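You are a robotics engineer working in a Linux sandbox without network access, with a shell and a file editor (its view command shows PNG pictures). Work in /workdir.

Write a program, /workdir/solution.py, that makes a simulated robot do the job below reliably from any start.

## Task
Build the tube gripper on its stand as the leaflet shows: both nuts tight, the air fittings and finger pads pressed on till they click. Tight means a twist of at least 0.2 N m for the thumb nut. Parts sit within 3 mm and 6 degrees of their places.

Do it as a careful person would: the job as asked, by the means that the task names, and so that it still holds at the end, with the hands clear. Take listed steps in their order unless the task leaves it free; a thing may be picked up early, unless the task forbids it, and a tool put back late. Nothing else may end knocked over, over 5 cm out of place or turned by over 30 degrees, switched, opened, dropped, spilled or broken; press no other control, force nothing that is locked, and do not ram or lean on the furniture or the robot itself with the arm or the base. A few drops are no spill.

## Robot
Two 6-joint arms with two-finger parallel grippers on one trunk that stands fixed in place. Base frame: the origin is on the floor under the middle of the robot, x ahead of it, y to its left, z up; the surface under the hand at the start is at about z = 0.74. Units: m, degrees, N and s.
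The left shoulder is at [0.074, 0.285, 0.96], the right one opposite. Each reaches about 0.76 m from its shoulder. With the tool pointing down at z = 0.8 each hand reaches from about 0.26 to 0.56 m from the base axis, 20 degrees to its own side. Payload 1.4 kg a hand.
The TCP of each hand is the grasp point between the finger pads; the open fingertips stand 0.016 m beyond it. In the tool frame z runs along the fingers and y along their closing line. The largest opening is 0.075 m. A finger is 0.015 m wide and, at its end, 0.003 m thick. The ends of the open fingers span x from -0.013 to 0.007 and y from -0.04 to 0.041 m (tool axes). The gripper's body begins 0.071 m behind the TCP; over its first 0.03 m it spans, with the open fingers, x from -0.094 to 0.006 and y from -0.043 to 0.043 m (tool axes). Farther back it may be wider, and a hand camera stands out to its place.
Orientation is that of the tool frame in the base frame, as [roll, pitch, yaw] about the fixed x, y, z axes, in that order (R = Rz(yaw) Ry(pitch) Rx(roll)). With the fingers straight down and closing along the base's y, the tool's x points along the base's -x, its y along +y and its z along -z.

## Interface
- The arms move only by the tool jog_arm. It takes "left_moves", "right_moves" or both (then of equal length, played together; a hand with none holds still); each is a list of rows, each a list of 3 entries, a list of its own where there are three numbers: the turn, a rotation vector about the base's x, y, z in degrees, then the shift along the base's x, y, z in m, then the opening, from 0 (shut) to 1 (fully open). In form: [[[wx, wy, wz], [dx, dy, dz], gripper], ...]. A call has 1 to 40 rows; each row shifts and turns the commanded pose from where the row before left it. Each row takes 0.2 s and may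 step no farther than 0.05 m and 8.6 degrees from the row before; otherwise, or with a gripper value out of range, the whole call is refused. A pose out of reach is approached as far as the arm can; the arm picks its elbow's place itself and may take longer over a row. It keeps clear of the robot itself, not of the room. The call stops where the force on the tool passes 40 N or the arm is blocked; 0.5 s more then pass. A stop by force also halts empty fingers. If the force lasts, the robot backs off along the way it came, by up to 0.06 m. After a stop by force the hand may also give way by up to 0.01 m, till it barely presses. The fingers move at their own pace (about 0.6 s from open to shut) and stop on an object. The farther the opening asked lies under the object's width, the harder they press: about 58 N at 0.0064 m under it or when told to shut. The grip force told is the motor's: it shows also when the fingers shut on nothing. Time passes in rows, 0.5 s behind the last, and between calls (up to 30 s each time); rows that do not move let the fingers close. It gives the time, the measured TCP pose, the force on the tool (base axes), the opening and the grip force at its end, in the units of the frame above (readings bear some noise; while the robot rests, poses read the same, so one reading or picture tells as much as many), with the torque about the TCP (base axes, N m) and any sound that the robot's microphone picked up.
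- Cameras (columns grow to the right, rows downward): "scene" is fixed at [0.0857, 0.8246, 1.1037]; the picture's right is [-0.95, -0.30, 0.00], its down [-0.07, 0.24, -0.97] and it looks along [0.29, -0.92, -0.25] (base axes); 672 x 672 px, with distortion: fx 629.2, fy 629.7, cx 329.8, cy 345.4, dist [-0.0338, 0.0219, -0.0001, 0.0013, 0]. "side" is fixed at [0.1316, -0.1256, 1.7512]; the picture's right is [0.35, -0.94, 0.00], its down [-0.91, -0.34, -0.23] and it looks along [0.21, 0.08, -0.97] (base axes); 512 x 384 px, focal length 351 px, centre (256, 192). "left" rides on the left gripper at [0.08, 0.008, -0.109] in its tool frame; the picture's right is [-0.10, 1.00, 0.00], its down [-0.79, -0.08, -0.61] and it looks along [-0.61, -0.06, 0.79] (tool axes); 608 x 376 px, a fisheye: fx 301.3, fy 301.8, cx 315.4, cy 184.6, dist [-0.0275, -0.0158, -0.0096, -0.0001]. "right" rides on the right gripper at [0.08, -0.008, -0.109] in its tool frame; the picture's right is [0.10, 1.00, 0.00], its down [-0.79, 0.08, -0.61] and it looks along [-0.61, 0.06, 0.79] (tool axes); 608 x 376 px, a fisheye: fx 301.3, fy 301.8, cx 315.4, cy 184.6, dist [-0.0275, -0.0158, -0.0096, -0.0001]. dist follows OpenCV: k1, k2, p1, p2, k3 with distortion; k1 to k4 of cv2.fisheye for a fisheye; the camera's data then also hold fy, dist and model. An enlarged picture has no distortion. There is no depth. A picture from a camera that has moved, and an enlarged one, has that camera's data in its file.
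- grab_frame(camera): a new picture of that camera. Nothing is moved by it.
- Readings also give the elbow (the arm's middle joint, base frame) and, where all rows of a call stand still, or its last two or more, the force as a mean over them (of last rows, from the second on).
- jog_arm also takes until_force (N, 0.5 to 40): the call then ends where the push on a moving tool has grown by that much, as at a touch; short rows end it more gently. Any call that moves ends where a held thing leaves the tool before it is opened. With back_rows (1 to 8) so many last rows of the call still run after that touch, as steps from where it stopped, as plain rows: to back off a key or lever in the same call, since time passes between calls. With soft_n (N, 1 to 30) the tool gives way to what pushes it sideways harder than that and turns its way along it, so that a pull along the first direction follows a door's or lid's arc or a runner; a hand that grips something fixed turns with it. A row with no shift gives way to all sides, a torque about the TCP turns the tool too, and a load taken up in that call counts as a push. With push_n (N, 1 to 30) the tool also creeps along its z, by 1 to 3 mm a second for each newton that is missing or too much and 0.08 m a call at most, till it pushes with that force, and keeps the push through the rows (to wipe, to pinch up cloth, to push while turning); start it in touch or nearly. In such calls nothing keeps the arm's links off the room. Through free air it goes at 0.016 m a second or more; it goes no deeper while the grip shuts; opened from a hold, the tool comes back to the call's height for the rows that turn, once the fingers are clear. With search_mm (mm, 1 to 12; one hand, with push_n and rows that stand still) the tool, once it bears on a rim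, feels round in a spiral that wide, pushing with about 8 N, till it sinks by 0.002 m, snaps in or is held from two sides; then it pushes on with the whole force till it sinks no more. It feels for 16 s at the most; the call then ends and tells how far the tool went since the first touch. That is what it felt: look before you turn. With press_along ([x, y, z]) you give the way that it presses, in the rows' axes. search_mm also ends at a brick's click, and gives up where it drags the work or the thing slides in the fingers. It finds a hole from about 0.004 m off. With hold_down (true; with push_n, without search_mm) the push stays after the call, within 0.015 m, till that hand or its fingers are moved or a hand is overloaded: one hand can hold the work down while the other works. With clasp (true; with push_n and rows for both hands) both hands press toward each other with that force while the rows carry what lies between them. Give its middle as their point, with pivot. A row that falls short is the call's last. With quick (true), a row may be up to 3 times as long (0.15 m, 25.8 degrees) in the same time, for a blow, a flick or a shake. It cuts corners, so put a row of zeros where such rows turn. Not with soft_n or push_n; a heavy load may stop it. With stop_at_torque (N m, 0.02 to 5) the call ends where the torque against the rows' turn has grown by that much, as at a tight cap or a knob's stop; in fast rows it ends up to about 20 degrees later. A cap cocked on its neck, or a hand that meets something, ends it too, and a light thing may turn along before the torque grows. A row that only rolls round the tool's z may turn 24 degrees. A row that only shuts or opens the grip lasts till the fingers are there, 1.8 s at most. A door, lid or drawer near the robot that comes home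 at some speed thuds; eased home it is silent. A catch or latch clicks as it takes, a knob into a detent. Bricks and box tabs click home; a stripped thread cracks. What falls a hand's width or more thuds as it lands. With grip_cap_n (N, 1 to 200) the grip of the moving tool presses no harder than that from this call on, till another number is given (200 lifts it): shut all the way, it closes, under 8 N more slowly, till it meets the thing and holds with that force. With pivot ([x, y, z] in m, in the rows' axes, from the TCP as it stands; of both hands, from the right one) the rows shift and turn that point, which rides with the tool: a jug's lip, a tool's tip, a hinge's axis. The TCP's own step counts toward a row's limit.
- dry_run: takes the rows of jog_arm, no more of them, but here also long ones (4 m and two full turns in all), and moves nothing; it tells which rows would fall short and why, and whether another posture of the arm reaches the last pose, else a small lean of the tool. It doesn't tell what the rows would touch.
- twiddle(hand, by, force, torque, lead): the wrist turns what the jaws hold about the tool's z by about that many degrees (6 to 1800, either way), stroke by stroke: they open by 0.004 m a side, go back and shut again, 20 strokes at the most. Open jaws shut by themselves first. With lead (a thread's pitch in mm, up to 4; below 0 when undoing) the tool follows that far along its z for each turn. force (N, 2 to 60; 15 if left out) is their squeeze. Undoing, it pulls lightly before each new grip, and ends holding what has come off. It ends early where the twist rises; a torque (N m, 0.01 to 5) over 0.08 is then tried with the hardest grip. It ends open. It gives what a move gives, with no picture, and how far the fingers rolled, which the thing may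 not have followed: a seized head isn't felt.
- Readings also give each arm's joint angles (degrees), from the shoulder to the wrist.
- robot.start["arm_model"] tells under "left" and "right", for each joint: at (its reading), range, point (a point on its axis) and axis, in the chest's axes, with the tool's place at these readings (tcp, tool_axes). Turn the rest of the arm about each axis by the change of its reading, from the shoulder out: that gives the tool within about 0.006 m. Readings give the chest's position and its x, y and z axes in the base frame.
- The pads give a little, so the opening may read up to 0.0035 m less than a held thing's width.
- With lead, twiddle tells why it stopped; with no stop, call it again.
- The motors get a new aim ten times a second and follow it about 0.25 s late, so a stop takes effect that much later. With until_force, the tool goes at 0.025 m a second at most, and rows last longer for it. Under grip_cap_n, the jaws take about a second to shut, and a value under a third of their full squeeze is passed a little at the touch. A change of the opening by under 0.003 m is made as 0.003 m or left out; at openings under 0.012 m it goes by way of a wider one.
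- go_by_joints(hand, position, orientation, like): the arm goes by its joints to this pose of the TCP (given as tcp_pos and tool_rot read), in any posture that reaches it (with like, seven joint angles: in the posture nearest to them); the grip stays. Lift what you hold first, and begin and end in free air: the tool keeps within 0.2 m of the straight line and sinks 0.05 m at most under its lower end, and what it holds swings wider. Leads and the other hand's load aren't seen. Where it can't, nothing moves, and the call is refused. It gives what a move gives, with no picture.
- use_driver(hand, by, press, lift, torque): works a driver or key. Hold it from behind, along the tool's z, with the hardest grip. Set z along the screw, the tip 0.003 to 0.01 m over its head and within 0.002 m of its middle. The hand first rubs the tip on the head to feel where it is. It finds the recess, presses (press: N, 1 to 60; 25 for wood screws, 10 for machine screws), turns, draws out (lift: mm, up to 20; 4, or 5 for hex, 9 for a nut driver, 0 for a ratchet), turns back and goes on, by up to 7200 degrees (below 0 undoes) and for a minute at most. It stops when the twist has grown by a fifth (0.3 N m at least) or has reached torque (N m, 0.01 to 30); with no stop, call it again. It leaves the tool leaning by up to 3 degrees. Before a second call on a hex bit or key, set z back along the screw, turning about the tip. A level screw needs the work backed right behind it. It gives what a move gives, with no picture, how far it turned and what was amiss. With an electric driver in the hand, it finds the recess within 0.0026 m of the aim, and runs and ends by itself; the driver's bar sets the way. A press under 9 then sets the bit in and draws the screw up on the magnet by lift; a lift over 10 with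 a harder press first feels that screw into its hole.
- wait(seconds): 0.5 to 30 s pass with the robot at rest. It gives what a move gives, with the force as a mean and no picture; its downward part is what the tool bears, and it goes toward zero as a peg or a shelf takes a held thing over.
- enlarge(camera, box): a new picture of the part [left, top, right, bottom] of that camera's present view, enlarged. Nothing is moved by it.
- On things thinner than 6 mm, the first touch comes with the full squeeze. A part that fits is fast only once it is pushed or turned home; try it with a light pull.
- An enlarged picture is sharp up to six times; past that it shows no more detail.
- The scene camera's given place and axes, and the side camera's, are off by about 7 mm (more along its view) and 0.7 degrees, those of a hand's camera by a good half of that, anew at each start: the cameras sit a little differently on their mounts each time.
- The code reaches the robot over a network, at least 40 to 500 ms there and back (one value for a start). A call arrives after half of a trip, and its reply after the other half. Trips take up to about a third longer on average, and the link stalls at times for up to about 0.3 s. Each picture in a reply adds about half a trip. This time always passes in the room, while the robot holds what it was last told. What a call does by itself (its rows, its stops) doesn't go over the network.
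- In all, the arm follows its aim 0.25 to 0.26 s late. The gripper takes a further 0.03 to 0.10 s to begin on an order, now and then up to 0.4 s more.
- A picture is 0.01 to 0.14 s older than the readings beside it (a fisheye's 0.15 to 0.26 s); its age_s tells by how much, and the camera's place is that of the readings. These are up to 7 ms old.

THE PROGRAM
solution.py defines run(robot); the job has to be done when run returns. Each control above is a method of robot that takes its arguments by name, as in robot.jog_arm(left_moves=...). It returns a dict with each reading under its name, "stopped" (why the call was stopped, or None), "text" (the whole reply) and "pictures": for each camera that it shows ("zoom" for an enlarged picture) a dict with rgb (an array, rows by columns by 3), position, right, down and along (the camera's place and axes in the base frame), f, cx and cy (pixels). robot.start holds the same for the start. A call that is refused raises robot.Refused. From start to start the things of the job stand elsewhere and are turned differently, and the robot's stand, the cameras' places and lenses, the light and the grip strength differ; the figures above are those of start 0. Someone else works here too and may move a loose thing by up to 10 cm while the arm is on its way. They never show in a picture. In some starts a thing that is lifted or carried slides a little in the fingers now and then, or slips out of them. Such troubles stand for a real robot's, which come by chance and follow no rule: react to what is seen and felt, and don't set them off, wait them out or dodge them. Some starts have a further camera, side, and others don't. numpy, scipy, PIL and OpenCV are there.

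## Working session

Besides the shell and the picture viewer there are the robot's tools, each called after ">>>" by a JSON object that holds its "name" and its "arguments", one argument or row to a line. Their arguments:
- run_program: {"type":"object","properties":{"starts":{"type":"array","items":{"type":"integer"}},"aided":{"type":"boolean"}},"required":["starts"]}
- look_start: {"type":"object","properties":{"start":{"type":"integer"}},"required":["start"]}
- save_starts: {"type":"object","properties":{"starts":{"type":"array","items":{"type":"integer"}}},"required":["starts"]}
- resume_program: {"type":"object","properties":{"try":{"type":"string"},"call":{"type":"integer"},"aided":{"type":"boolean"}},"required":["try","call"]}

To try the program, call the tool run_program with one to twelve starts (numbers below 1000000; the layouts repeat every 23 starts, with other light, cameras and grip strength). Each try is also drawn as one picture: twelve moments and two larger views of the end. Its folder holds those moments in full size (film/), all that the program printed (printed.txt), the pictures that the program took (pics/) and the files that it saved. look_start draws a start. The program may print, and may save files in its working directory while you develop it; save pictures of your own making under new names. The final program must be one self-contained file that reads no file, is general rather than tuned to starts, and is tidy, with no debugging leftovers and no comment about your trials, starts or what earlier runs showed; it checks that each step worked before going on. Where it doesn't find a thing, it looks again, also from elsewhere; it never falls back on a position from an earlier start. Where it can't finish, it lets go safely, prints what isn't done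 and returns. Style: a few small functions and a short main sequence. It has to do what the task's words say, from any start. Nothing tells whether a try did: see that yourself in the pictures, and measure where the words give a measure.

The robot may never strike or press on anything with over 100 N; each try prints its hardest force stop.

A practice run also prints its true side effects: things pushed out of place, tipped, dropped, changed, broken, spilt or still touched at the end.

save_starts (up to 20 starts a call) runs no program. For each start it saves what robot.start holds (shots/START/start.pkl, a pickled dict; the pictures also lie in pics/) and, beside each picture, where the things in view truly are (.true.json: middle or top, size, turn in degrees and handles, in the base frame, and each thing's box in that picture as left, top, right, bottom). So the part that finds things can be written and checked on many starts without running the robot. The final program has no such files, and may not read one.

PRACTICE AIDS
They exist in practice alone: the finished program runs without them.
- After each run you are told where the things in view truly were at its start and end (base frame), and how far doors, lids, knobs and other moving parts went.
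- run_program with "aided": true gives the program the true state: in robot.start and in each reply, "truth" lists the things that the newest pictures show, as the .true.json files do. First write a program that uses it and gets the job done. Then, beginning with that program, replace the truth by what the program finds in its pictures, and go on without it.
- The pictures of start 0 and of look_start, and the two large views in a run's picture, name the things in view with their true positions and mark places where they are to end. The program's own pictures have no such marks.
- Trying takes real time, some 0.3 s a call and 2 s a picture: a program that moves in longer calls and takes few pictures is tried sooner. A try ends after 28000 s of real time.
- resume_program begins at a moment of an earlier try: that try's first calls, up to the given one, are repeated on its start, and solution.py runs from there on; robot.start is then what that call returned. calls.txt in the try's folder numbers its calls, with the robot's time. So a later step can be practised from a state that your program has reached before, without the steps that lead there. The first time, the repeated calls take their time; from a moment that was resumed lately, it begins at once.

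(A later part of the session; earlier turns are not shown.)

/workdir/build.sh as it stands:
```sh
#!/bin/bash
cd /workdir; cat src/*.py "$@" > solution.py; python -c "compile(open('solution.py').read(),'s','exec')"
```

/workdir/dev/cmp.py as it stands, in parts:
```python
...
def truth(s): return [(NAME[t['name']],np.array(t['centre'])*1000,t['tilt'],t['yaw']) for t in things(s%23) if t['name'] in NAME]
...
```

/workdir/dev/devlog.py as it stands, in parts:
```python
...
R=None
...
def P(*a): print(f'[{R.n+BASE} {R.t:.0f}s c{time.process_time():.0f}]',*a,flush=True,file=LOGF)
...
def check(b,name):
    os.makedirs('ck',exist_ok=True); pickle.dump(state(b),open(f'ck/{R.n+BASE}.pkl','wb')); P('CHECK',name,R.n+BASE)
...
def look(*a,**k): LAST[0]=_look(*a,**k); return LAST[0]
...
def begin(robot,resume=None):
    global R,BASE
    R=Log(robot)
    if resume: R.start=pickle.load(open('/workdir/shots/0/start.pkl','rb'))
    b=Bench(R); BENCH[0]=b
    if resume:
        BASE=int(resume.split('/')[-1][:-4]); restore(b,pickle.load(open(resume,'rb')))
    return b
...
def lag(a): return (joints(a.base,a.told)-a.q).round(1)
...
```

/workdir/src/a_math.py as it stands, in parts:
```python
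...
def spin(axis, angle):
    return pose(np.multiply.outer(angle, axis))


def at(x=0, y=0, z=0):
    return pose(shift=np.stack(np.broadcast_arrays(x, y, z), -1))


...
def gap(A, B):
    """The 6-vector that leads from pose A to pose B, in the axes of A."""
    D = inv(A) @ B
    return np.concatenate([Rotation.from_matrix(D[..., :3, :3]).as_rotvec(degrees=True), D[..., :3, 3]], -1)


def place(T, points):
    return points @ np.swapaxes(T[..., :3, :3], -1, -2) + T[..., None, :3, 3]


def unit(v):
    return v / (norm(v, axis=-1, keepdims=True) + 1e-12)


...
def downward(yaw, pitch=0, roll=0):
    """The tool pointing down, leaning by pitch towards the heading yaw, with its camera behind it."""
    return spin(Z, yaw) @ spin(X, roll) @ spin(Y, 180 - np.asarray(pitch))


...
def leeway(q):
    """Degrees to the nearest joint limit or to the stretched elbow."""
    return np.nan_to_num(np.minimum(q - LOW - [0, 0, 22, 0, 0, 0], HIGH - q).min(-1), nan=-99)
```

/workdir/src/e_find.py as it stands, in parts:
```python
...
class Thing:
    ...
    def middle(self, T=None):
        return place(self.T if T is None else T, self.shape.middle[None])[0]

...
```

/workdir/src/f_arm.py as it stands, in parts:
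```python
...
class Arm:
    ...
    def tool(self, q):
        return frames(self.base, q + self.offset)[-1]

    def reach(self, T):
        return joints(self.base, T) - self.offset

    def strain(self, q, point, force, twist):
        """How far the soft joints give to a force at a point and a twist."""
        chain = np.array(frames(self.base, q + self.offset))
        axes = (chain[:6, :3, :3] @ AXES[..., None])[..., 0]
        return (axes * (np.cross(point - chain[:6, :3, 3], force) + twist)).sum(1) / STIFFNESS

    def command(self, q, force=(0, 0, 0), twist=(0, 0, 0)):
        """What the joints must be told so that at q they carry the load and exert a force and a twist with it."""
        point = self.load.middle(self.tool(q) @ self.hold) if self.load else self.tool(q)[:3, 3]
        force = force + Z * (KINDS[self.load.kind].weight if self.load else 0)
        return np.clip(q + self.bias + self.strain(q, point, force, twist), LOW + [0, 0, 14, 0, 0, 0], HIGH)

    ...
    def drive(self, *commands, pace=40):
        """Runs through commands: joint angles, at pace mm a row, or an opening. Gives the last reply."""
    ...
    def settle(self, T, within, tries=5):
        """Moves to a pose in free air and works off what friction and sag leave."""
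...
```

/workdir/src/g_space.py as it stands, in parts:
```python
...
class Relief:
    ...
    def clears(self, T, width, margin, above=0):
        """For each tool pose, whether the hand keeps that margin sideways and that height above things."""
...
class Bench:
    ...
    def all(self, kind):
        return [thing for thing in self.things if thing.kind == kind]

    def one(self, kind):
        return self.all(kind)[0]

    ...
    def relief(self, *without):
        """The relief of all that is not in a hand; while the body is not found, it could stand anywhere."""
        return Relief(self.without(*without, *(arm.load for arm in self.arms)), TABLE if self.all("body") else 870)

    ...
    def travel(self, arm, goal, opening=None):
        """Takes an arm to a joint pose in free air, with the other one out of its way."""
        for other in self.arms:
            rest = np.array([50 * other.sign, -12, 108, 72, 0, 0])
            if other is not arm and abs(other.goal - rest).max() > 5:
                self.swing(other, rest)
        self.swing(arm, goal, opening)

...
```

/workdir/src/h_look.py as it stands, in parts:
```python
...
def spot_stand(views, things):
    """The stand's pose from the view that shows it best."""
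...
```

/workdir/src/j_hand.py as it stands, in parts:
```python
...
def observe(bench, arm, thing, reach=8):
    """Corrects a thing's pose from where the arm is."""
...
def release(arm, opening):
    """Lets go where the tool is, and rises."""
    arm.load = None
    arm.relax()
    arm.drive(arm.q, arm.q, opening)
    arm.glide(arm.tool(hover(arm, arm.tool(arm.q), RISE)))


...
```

```bash
cd /workdir
cat > dev/m8.py <<'E'
def tug(b,side,head,length,lift):
    stand=b.one('stand'); p=place(stand.T,np.array([[62.*side,0,22]]))[0]; d=spin(Z,head)[:3,0]; rel=b.relief(); opts=[]
    for arm,dev,tilt,flip in itertools.product(b.arms,range(-60,61,15),(30,40,50,60),(0,180)):
        T=at(*p)@downward(head+180+dev,tilt)@spin(Z,flip)@at(z=-8); Ts=np.array([T,at(z=35)@T,at(*d*length)@T]); q=arm.reach(Ts)
        if leeway(q).min()>8 and rel.clears(Ts[:1],22,4).all():
            F=14*d+lift*Z; s=arm.strain(q[0],p,F,np.zeros(3))
            if leeway(q[0]+s)>0: opts.append((norm((arm.tool(q[0]+s)-T)[:3,3])+2*abs(s).max(),arm,T,dev,tilt,flip,s))
    c,arm,T,*info=min(opts,key=lambda o:o[0]); P('tug',arm.side,round(c),info,arm.reach(T).round())
    rel_=inv(stand.T)@T; b.travel(arm,arm.reach(at(z=35)@T),22); observe(b,arm,stand); T=stand.T@rel_; arm.settle(at(z=18)@T,1.5); arm.settle(T,1,2); arm.drive(0); P('w',arm.width)
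    T=arm.tool(arm.q); goal=at(*d*length)@T; F=4; T0=stand.T
    for i in range(25):
        now=arm.tool(arm.q); way=(goal-now)[:3,3]*[1,1,0]
        if norm(way)<8 or way@d<0: break
        nxt=at(*-way+unit(way)*8)@goal
        arm.drive(arm.command(arm.reach(nxt),F*unit(way)+min(lift,2*F)*Z),pace=20); mv=(arm.tool(arm.q)-now)[:3,3]
        P(i,'F',F,'moved',mv.round(1),'dz',round(arm.tool(arm.q)[2,3]-T[2,3],1),'lag',lag(arm),'read',R.last[arm.side+'_ft_force'],'w',round(arm.width,1))
        F=min(24,F+(2 if mv@unit(way)<6 else -1 if mv@unit(way)>14 else 0))
    now=arm.tool(arm.q); end=at(*(now-T)[:2,3])@T; arm.drive(arm.command(arm.reach(end)),pace=15); arm.goal=arm.reach(end); P('unloaded',(arm.tool(arm.q)-end)[:3,3]); release(arm,22)
    v=look(b,end[:3,3]+(stand.middle()-p),150,330); stand.T=spot_stand([v],[]); g=gap(T0,stand.T); P('stud moved',(inv(T0)@at(*(end-T)[:3,3])@T0)[:3,3].round(),'side',side,'stand',g.round(1)); check(b,'tug')
def run(robot):
    b=begin(robot,'/workdir/runs/028_start4/ck/183.pkl')
    try:
        tug(b,-1,115,80,12); tug(b,1,-120,60,12); tug(b,-1,140,70,8)
    except Trouble as e: P('TROUBLE',e)
E
./build.sh dev/devlog.py dev/m8.py
```

```text
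(no output)
```

>>> {"name": "resume_program", "arguments": {
  "try": "028_start4",
  "call": 183
}}

```text
start 4: the program ran to its end; ended at 297 s after 26 calls; force stops 1, the hardest at 40 N; side effects: gr stand is still touched; picture: runs/029_start4/film.png
truly, at the start (base frame, m): gripper stand middle [0.554, 0.028, 0.781], turned -178.0 degrees; spacer plate middle [0.391, 0.329, 0.758], turned -102.0 degrees; gripper body middle [0.608, 0.243, 0.81], turned 24.0 degrees; dowel pin middle [0.274, -0.026, 0.756], turned -58.0 degrees; jaw sensor middle [0.495, -0.103, 0.772], turned -90.0 degrees; gripper finger middle [0.514, -0.295, 0.748], turned -72.0 degrees; dowel pin middle [0.393, -0.064, 0.766], turned -153.0 degrees; jaw sensor middle [0.495, -0.148, 0.772], turned -90.0 degrees; gripper finger middle [0.43, -0.026, 0.767], turned -168.0 degrees; thumb nut middle [0.289, -0.081, 0.75], turned -129.0 degrees; red air fitting middle [0.423, -0.093, 0.757], turned 149.0 degrees; finger pad middle [0.283, -0.16, 0.75], turned -170.0 degrees; thumb nut middle [0.358, -0.199, 0.758], turned 29.0 degrees; blue air fitting middle [0.596, -0.167, 0.757], turned 132.0 degrees; finger pad middle [0.371, 0.114, 0.758], turned -107.0 degrees; sample label middle [0.536, -0.385, 0.815], turned -90.0 degrees
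truly, at the end (base frame, m): gripper stand middle [0.555, 0.036, 0.782], turned -172.0 degrees; spacer plate middle [0.391, 0.329, 0.758], turned -102.0 degrees; gripper body middle [0.608, 0.243, 0.81], turned 24.0 degrees; dowel pin middle [0.274, -0.026, 0.756], turned -58.0 degrees; jaw sensor middle [0.495, -0.102, 0.772], turned -90.0 degrees; gripper finger middle [0.514, -0.295, 0.748], turned -72.0 degrees; dowel pin middle [0.393, -0.063, 0.766], turned -153.0 degrees; jaw sensor middle [0.495, -0.147, 0.772], turned -90.0 degrees; gripper finger middle [0.43, -0.025, 0.767], turned -167.0 degrees; thumb nut middle [0.289, -0.081, 0.75], turned -129.0 degrees; red air fitting middle [0.422, -0.093, 0.757], turned 149.0 degrees; finger pad middle [0.283, -0.16, 0.75], turned -170.0 degrees; thumb nut middle [0.358, -0.199, 0.758], turned 29.0 degrees; blue air fitting middle [0.596, -0.167, 0.757], turned 132.0 degrees; finger pad middle [0.371, 0.114, 0.758], turned -110.0 degrees; beige kit board middle [0.46, 0.033, 0.752], turned -90.0 degrees
truly, parts that move: brown mailer left front ear turns from 90 (shut) to 0 (open) degrees: -0 at the start, -0 to -0 on the way, -0 at the end
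```

```bash
cd /workdir && cut -c1-170 runs/029*/log.txt
```

```text
[183 266s c1] tug left 73 [0, 50, 0, array([ 3.86, -4.08, -1.22,  3.12, -2.38,  0.  ])] [-20.  66.  54.  22.  33.  33.]
[187 277s c1]   observe stand v 1 sup 0.44 col 0.81 turn [-0.1  0.4 -0.1] shift [ 1.1 -0.6  2.5] sd [0.15 0.17 0.16 0.2  0.18 0.2 ]
[193 282s c1] w 5.3
[194 284s c1] 0 F 4 moved [1.9 2.5 2.9] dz 2.9 lag [ 1.3 -3.4 -0.1 -1.4  1.1  1. ] read [19.4, -8.3, -9.4] w 5.4
[195 285s c1] 1 F 6 moved [ 0.8  1.  -0.5] dz 2.4 lag [ 2.  -4.8 -1.2 -1.8  1.6  1.1] read [-12.2, -2.0, -10.4] w 5.4
[196 286s c1] 2 F 8 moved [-0.3  0.9 -0.4] dz 2.0 lag [ 2.5 -4.5 -1.3  0.   1.   1.1] read [-10.8, -3.1, -9.8] w 5.4
[197 286s c1] 3 F 10 moved [ 0.2  0.7 -0.1] dz 1.9 lag [ 3.  -4.5 -0.7  1.5  0.4  1.2] read [-6.0, -5.9, -10.1] w 5.3
[198 287s c1] 4 F 12 moved [-0.5  4.7  0.1] dz 2.0 lag [ 3.2 -4.3  0.1  1.8 -0.7  0.2] read [2.8, -8.2, -8.7] w 5.3
[199 288s c1] 5 F 14 moved [ 0.1  2.9 -0.6] dz 1.4 lag [ 3.7 -4.2  0.3  4.6 -1.2  0.5] read [5.8, -12.5, -9.1] w 5.3
[200 289s c1] 6 F 16 moved [-0.8  1.6 -0.6] dz 0.8 lag [ 4.2 -4.1  0.5  6.6 -1.8  0.4] read [0.8, -11.9, -10.6] w 5.3
[201 290s c2] 7 F 18 moved [-0.2  2.2  1. ] dz 1.8 lag [ 4.6 -3.4  0.   9.3 -2.1  0.6] read [25.6, -19.0, -14.7] w 5.3
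[202 291s c2] 8 F 20 moved [ 0.2  1.6 -0.7] dz 1.1 lag [ 5.  -3.6  0.9 10.9 -2.6  0.5] read [17.3, -19.8, -11.6] w 5.3
[203 292s c2] 9 F 22 moved [-0.3  1.4 -0.8] dz 0.2 lag [ 5.4 -3.6  1.5 12.6 -3.1  0.3] read [0.8, -16.5, -11.9] w 5.3
[204 293s c2] 10 F 24 moved [-0.3  1.5 -0. ] dz 0.2 lag [ 5.8 -3.3  1.7 14.7 -3.7  0.3] read [3.8, -18.3, -4.8] w 5.3
[205 294s c2] 11 F 24 moved [0.2 0.7 1. ] dz 1.3 lag [ 5.7 -3.2  1.6 15.2 -3.5  0.3] read [18.2, -21.1, -6.4] w 5.3
[206 295s c2] 12 F 24 moved [0.1 0.6 0.4] dz 1.6 lag [ 5.6 -3.2  1.7 15.4 -3.8  0.1] read [17.8, -22.5, -11.1] w 5.3
[207 295s c2] 13 F 24 moved [0.  0.4 0. ] dz 1.7 lag [ 5.5 -3.1  1.5 15.6 -3.6  0.1] read [18.7, -21.3, -11.6] w 5.3
[208 296s c2] 14 F 24 moved [-0.2  0.3 -0.1] dz 1.6 lag [ 5.6 -3.1  1.4 15.7 -3.3  0.1] read [18.3, -21.2, -12.0] w 5.3
[209 297s c2]    > stopped in row 1 (left hand): the force on the tool passed its limit at 40 N (the readings are from after the stop); the commanded pose is now the meas
[209 297s c2] TROUBLE the left arm stopped: stopped in row 1 (left hand): the force on the tool passed its limit at 40 N (the readings are from after the stop); the comma
```

```bash
cd /workdir && wc -l src/*.py dev/*.py && cat src/a_math.py src/b_shape.py src/c_parts.py
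```

```text
   114 src/a_math.py
    82 src/b_shape.py
    82 src/c_parts.py
   167 src/d_vision.py
   136 src/e_find.py
   114 src/f_arm.py
   109 src/g_space.py
   216 src/h_look.py
   102 src/i_plan.py
    79 src/j_hand.py
    32 dev/b1.py
    19 dev/cmp.py
    85 dev/devlog.py
    24 dev/e1.py
    17 dev/e2.py
    14 dev/e3.py
    19 dev/e4.py
     4 dev/ed.py
    45 dev/ex0.py
    36 dev/f1.py
    25 dev/f2.py
    85 dev/fit0.py
    16 dev/g1.py
    25 dev/g2.py
    38 dev/g3.py
    43 dev/g4.py
    36 dev/g5.py
    17 dev/g6.py
    26 dev/g7.py
    27 dev/g8.py
    65 dev/kin0.py
    22 dev/lay.py
    12 dev/lg.py
     7 dev/m1.py
    22 dev/m2.py
    13 dev/m3.py
    34 dev/m4.py
    16 dev/m5.py
    29 dev/m6.py
     5 dev/m7.py
    24 dev/m8.py
    19 dev/mh.py
    13 dev/mont.py
    85 dev/off.py
    20 dev/p1.py
    11 dev/plot.py
    21 dev/s1.py
    17 dev/s2.py
    21 dev/s3.py
    13 dev/s4.py
    13 dev/s5.py
     9 dev/s6.py
    27 dev/s7.py
    10 dev/t1.py
    45 dev/x1.py
    52 dev/x2.py
    55 dev/x3.py
  2514 total
"""Builds the tube gripper on its stand. Lengths are in mm, angles in degrees, forces in N."""
import collections
import functools
import itertools

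import cv2
import numpy as np
from numpy.linalg import inv, norm, solve
from scipy.spatial import ConvexHull
from scipy.spatial.transform import Rotation

X, Y, Z = np.eye(3)
TABLE, BOARD = 740, 750


class Trouble(Exception):
    """A step that did not work out."""


# ---------------------------------------------------------------- poses

def pose(turn=(0, 0, 0), shift=(0, 0, 0)):
    """4x4 poses from rotation vectors and shifts; either may be an array of them."""
    w, shift = np.broadcast_arrays(np.radians(turn), shift)
    angle = norm(w, axis=-1)[..., None, None] + 1e-12
    k = np.cross(np.eye(3), w[..., None, :]) / angle
    T = np.zeros(w.shape[:-1] + (4, 4))
    T[..., :3, :3] = np.eye(3) + np.sin(angle) * k + (1 - np.cos(angle)) * k @ k
    T[..., :3, 3], T[..., 3, 3] = shift, 1
    return T


def spin(axis, angle):
    return pose(np.multiply.outer(angle, axis))


def at(x=0, y=0, z=0):
    return pose(shift=np.stack(np.broadcast_arrays(x, y, z), -1))


def nudge(step):
    """The pose of a 6-vector: turn, then shift."""
    return pose(step[..., :3], step[..., 3:])


def gap(A, B):
    """The 6-vector that leads from pose A to pose B, in the axes of A."""
    D = inv(A) @ B
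    return np.concatenate([Rotation.from_matrix(D[..., :3, :3]).as_rotvec(degrees=True), D[..., :3, 3]], -1)


def place(T, points):
    return points @ np.swapaxes(T[..., :3, :3], -1, -2) + T[..., None, :3, 3]


def unit(v):
    return v / (norm(v, axis=-1, keepdims=True) + 1e-12)


def angle(a, b):
    return np.degrees(np.arccos(np.clip((unit(a) * unit(b)).sum(-1), -1, 1)))


def heading(v):
    return np.degrees(np.arctan2(v[..., 1], v[..., 0]))


def facing(axis):
    """The least turn that brings z onto the axis."""
    return pose(unit(np.cross(Z, axis) + 1e-9 * X) * angle(Z, axis)[..., None])


def downward(yaw, pitch=0, roll=0):
    """The tool pointing down, leaning by pitch towards the heading yaw, with its camera behind it."""
    return spin(Z, yaw) @ spin(X, roll) @ spin(Y, 180 - np.asarray(pitch))


# ---------------------------------------------------------------- kinematics

AXES = np.array([Z, Y, Y, Y, X, Z])
LINKS = at(*np.array([[20, 0, 0], [0, 0, 264], [-60, 0, 245], [0, 0, 73.9], [0, 0, 0], [44.1, 0, 166.5]]).T)
LOW, HIGH = np.array([[-148, -88, 2, -88, -88, -118], [148, 118, 175, 88, 88, 118]])
STIFFNESS = np.radians([80e3, 80e3, 80e3, 10e3, 10e3, 10e3])


def frames(base, q):
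    """The frames of the six joints, before each one turns, and last that of the tool."""
    chain = [at(*base)]
    for i, axis in enumerate(AXES):
        chain.append(chain[-1] @ spin(axis, q[..., i]) @ LINKS[i])
    return chain


def joints(base, T):
    """The joint angles for tool poses; not a number where the arm is too short."""
    wrist = T[..., :3, :] @ [-44.1, 0, -166.5, 1] - base
    yaw = heading(wrist)
    R = spin(Z, -yaw) @ T
    pitch, side = np.arctan2(R[..., 0, 2], R[..., 2, 2]) % (2 * np.pi), np.arcsin(-R[..., 1, 2].clip(-1, 1))
    roll = heading((spin(X, -np.degrees(side)) @ spin(Y, -np.degrees(pitch)) @ R)[..., 0])
    r, z = norm(wrist[..., :2], axis=-1) - 20 - 73.9 * np.sin(pitch), wrist[..., 2] - 73.9 * np.cos(pitch)
    upper, fore = 264, np.hypot(60, 245)
    cosine = (r * r + z * z - upper ** 2 - fore ** 2) / (2 * upper * fore)
    bend = np.arccos(np.where(abs(cosine) < 1, cosine, np.nan))
    shoulder = np.arctan2(r, z) - np.arctan2(fore * np.sin(bend), upper + fore * np.cos(bend))
    elbow = bend + np.arctan2(60, 245)
    return np.stack([yaw, *np.degrees([shoulder, elbow, pitch - shoulder - elbow, side]), roll], -1)


def leeway(q):
    """Degrees to the nearest joint limit or to the stretched elbow."""
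    return np.nan_to_num(np.minimum(q - LOW - [0, 0, 22, 0, 0, 0], HIGH - q).min(-1), nan=-99)


# ---------------------------------------------------------------- shapes

def rect(width, depth, z, x=0, y=0):
    return np.array([[-1, -1, 0], [1, -1, 0], [1, 1, 0], [-1, 1, 0]]) * [width / 2, depth / 2, 0] + [x, y, z]


def ring(diameter, z, x=0, y=0, corners=20):
    return place(spin(Z, np.arange(corners) * 360 / corners), X[None] * diameter / 2)[:, 0] + [x, y, z]


def slab(width, depth, bottom, top, x=0, y=0):
    return np.vstack([rect(width, depth, z, x, y) for z in (bottom, top)])


def rod(diameter, bottom, top, x=0, y=0, corners=20):
    return np.vstack([ring(diameter, z, x, y, corners) for z in (bottom, top)])


class Shape:
    """Convex solids (corners, colour) and flat marks (outline, colour), as bounding planes and sample points."""

    def __init__(self, solids=(), marks=(), step=2):
        self.solids, self.marks, self.step = list(solids), list(marks), step
        self.planes, self.edges, self.faces = [], [np.zeros((0, 12))], [np.zeros((0, 7))]
        for corners, colour in self.solids:
            self.add_solid(ConvexHull(corners), colour)
        for outline, colour in self.marks:
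            normal = unit(np.cross(outline[1] - outline[0], outline[2] - outline[1]))
            for a, b in zip(outline, np.roll(outline, 1, 0)):
                self.add_edge(a, b, normal, normal)
            for triangle in zip(outline[1:], outline[2:], itertools.repeat(outline[0])):
                self.add_face(np.array(triangle), normal, colour)
        self.edges, self.faces = np.vstack(self.edges), np.vstack(self.faces)
        self.corners = np.vstack([corners for corners, _ in self.solids + self.marks])
        self.middle = (self.corners.min(0) + self.corners.max(0)) / 2
        self.radius = norm(self.corners - self.middle, axis=1).max()

    def add_solid(self, hull, colour):
        self.planes.append(np.unique(hull.equations.round(6), axis=0))
        normals = hull.equations[:, :3]
        for i, triangle in enumerate(hull.simplices):
            self.add_face(hull.points[triangle], normals[i], colour)
            for k, j in enumerate(hull.neighbors[i]):
                if j > i and normals[i] @ normals[j] < 0.9999:
                    self.add_edge(*hull.points[np.delete(triangle, k)], normals[i], normals[j])

    def add_edge(self, a, b, first, second):
        count = int(norm(b - a) / self.step + len(self.edges) * 0.618 % 1)
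        points = a + (np.arange(count)[:, None] + 0.5) / max(count, 1) * (b - a)
        self.edges.append(np.c_[points, np.tile(np.r_[unit(b - a), first, second], (count, 1))])

    def add_face(self, triangle, normal, colour):
        count = int(norm(np.cross(*(triangle[1:] - triangle[0]))) / (4 * self.step ** 2) + len(self.faces) * 0.618 % 1)
        u, v = np.sqrt((np.arange(count) + 0.5) / max(count, 1)), (np.arange(count) * 0.618 + 0.5) % 1
        points = np.c_[1 - u, u * (1 - v), u * v] @ triangle
        self.faces.append(np.c_[points, np.tile(np.r_[normal, colour], (count, 1))])

    def planes_at(self, T):
        return [planes @ inv(T) for planes in self.planes]


def outside(solids, points):
    """How far each point lies outside all the solids, each given by its planes."""
    if not solids:
        return np.full(points.shape[:-1], 999.0)
    planes = np.vstack(solids)
    starts = np.cumsum([0] + [len(p) for p in solids[:-1]])
    return np.maximum.reduceat(points @ planes[:, :3].T + planes[:, 3], starts, -1).min(-1)


def hidden(solids, points, eye, margin=-0.25):
    """Which points the solids, grown by the margin, hide from the eye."""
    if not solids or not len(points):
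        return np.zeros(len(points), bool)
    planes = np.vstack(solids)
    starts = np.cumsum([0] + [len(p) for p in solids[:-1]])
    rate = (eye - points) @ planes[:, :3].T + 1e-9
    cross = (margin - points @ planes[:, :3].T - planes[:, 3]) / rate
    enter = np.maximum.reduceat(np.where(rate < 0, cross, 0), starts, 1).clip(0)
    return (enter < np.minimum.reduceat(np.where(rate > 0, cross, 1), starts, 1).clip(max=1)).any(1)


# ---------------------------------------------------------------- the kit and the hand

ANY, GREY, BLACK, YELLOW, GOLD, ORANGE, RED, BLUE = range(8)
BOTH = (-1, 1)


def finger_pieces(width, sections):
    """Both fingers as convex pieces; a section gives z, the back edge, the inner face's relief and the thickness."""
    cuts = [[(x, width / 2 + relief + y, z) for x in (back, 6) for y in (0, thick)]
            for z, back, relief, thick in sections]
    return [(np.array(a + b) * [1, side, 1], BLACK) for a, b in zip(cuts, cuts[1:]) for side in BOTH]


FINGER = ((16, -6.7, 0, 2.85), (-10.65, -29, 0.65, 6.9), (-30, -47.3, 2.1, 13.5), (-56, -90, 3, 22), (-74, -94, 3, 22))


@functools.cache
def hand(width):
    """The gripper in the tool frame: fingers, rail, motor, and last the camera's stalk and the camera."""
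    body = (slab(104, 88, -92, -70, -42), rod(62, -200, -92, -44, 0, 8), slab(90, 24, -135, -119, 32),
            place(at(80, 0, -109) @ spin(Y, -37.6), slab(28, 44, -28, 0)))
    return Shape(finger_pieces(width, FINGER) + [(piece, BLACK) for piece in body], step=5)


def fingertips(width):
    shape = Shape(finger_pieces(width, FINGER[:3]), step=0.8)
    shape.edges = shape.edges[(abs(shape.edges[:, 5]) > 0.3) | (shape.edges[:, 2] > 15.9)]
    return shape


def fitting(colour):
    stem = np.vstack([ring(3.6, 0), rod(5.9, 1.8, 12)])
    return Shape([(stem, GOLD), (rod(14, 12, 18), GOLD), (rod(13.3, 18, 37.7), colour)], [(ring(5.5, 37.7), ANY)], 0.8)


def body():
    solids = [(slab(152, 40, 0, 6.8), GREY), (slab(45.2, 29.6, 6.8, 62), GREY), (slab(59.6, 15.5, 62, 68), GREY),
              (slab(57.8, 26, 26, 54, 0, 28), BLACK), (slab(58, 38, 32, 48, 0, -34), GREY)]
    marks = []
    for side, colour in zip(BOTH, (RED, BLUE)):
        solids += [(slab(17.6, 19.6, 68, 76, 18 * side), GREY), (slab(6, 10, 76, 119, 18 * side), GREY)]
        marks += [(ring(7.1, 6.8, 62 * side), ANY), (ring(9.3, 6.8, 36 * side, 11), ANY),
                  (rect(10.8, 8.6, 54, 16 * side, 31.2), BLACK), (ring(20.8, 48, 16 * side, -40), colour),
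                  (ring(6.3, 48, 16 * side, -40), ANY)]
    return Shape(solids, marks, 2)


def pad():
    ribs = [place(at(8 * side, y, 10) @ spin(Y, 90 * side), rect(16, 1.7, 0)) for side in BOTH for y in (-5, 5)]
    return Shape([(slab(16, 20, 0, 10), ORANGE), (slab(15.8, 19.8, 10, 19.8), ORANGE)],
                 [(outline, ORANGE) for outline in ribs + [rect(8.5, 12.6, 0)[::-1]]], 0.8)


# Each part's origin is the middle of its underside as it is fitted; the stand's lies on its block between the studs.
SHAPES = {
    "stand": Shape([(slab(188.9, 118.9, -27.6, -11.9, 0, -10.2), BLACK), (slab(152, 48, -11.9, 0), GREY)]
                   + [(rod(5.8, 0, 33.5, 62 * side, 0, 16), ANY) for side in BOTH],
                   [(rect(180.4, 14.3, -11.7, 0, -59.1), YELLOW)]
                   + [(ring(8.6, 0, 36 * side, 10.8), BLACK) for side in BOTH], 2.5),
    "dowel": Shape([(np.vstack([rod(8, 1.6, 30.4), rod(5.7, 0, 32)]), ANY)], step=0.8),
    "spacer": Shape([(slab(152, 44, 0.3, 12), BLUE)],
                    [(ring(size, z, x * side, y)[::way], ANY) for side in BOTH for z, way in ((12, 1), (0.3, -1))
                     for size, x, y in ((7.3, 62, 0), (9.5, 36, 11))], 2),
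    "body": body(),
    "nut": Shape([(rod(15, 0, 4.3), GOLD), (rod(25.5, 4.3, 16, corners=32), GOLD)],
                 [(ring(7.3, 16), ANY), (ring(7.3, 0)[::-1], ANY)], 0.8),
    "sensor": Shape([(slab(10, 8, 0, 36.8), YELLOW), (slab(9.85, 7.8, 36.8, 44), BLACK)], step=0.8),
    "red fitting": fitting(RED),
    "blue fitting": fitting(BLUE),
    "finger": Shape([(slab(16, 19.9, 0, 34), BLACK)],
                    [(rect(6.4, 10.4, 34), BLACK), (rect(6.4, 10.4, 0)[::-1], BLACK)], 0.8),
    "pad": pad(),
    "board": Shape([(slab(600, 320, -10, 0), ANY), (slab(165, 24, 0, 12.5, 202.5, 100), GREY),
                    (slab(80, 24, 0, 15, 157.5, 35), GREY)] + [(slab(8, 60, 0, 10, x, -55), GREY) for x in (-250, -160)],
                   [(ring(size, 12.5, x, 100), BLACK) for x, size in ((135, 9), (180, 7), (225, 9), (270, 7))], 4),
    "neighbours": Shape([(slab(150, 145, -10, 66, 400, 140), ANY),
                         (np.vstack([rect(480, 200, -10, 80, 365), rect(480, 20, 290, 80, 455)]), ANY)], step=50),
    "robot": Shape([(slab(250, 980, 800, 900, 40), ANY)]
                   + [(rod(130, 900, 1020, 60, 300 * side, 8), ANY) for side in BOTH], step=50),
}
```

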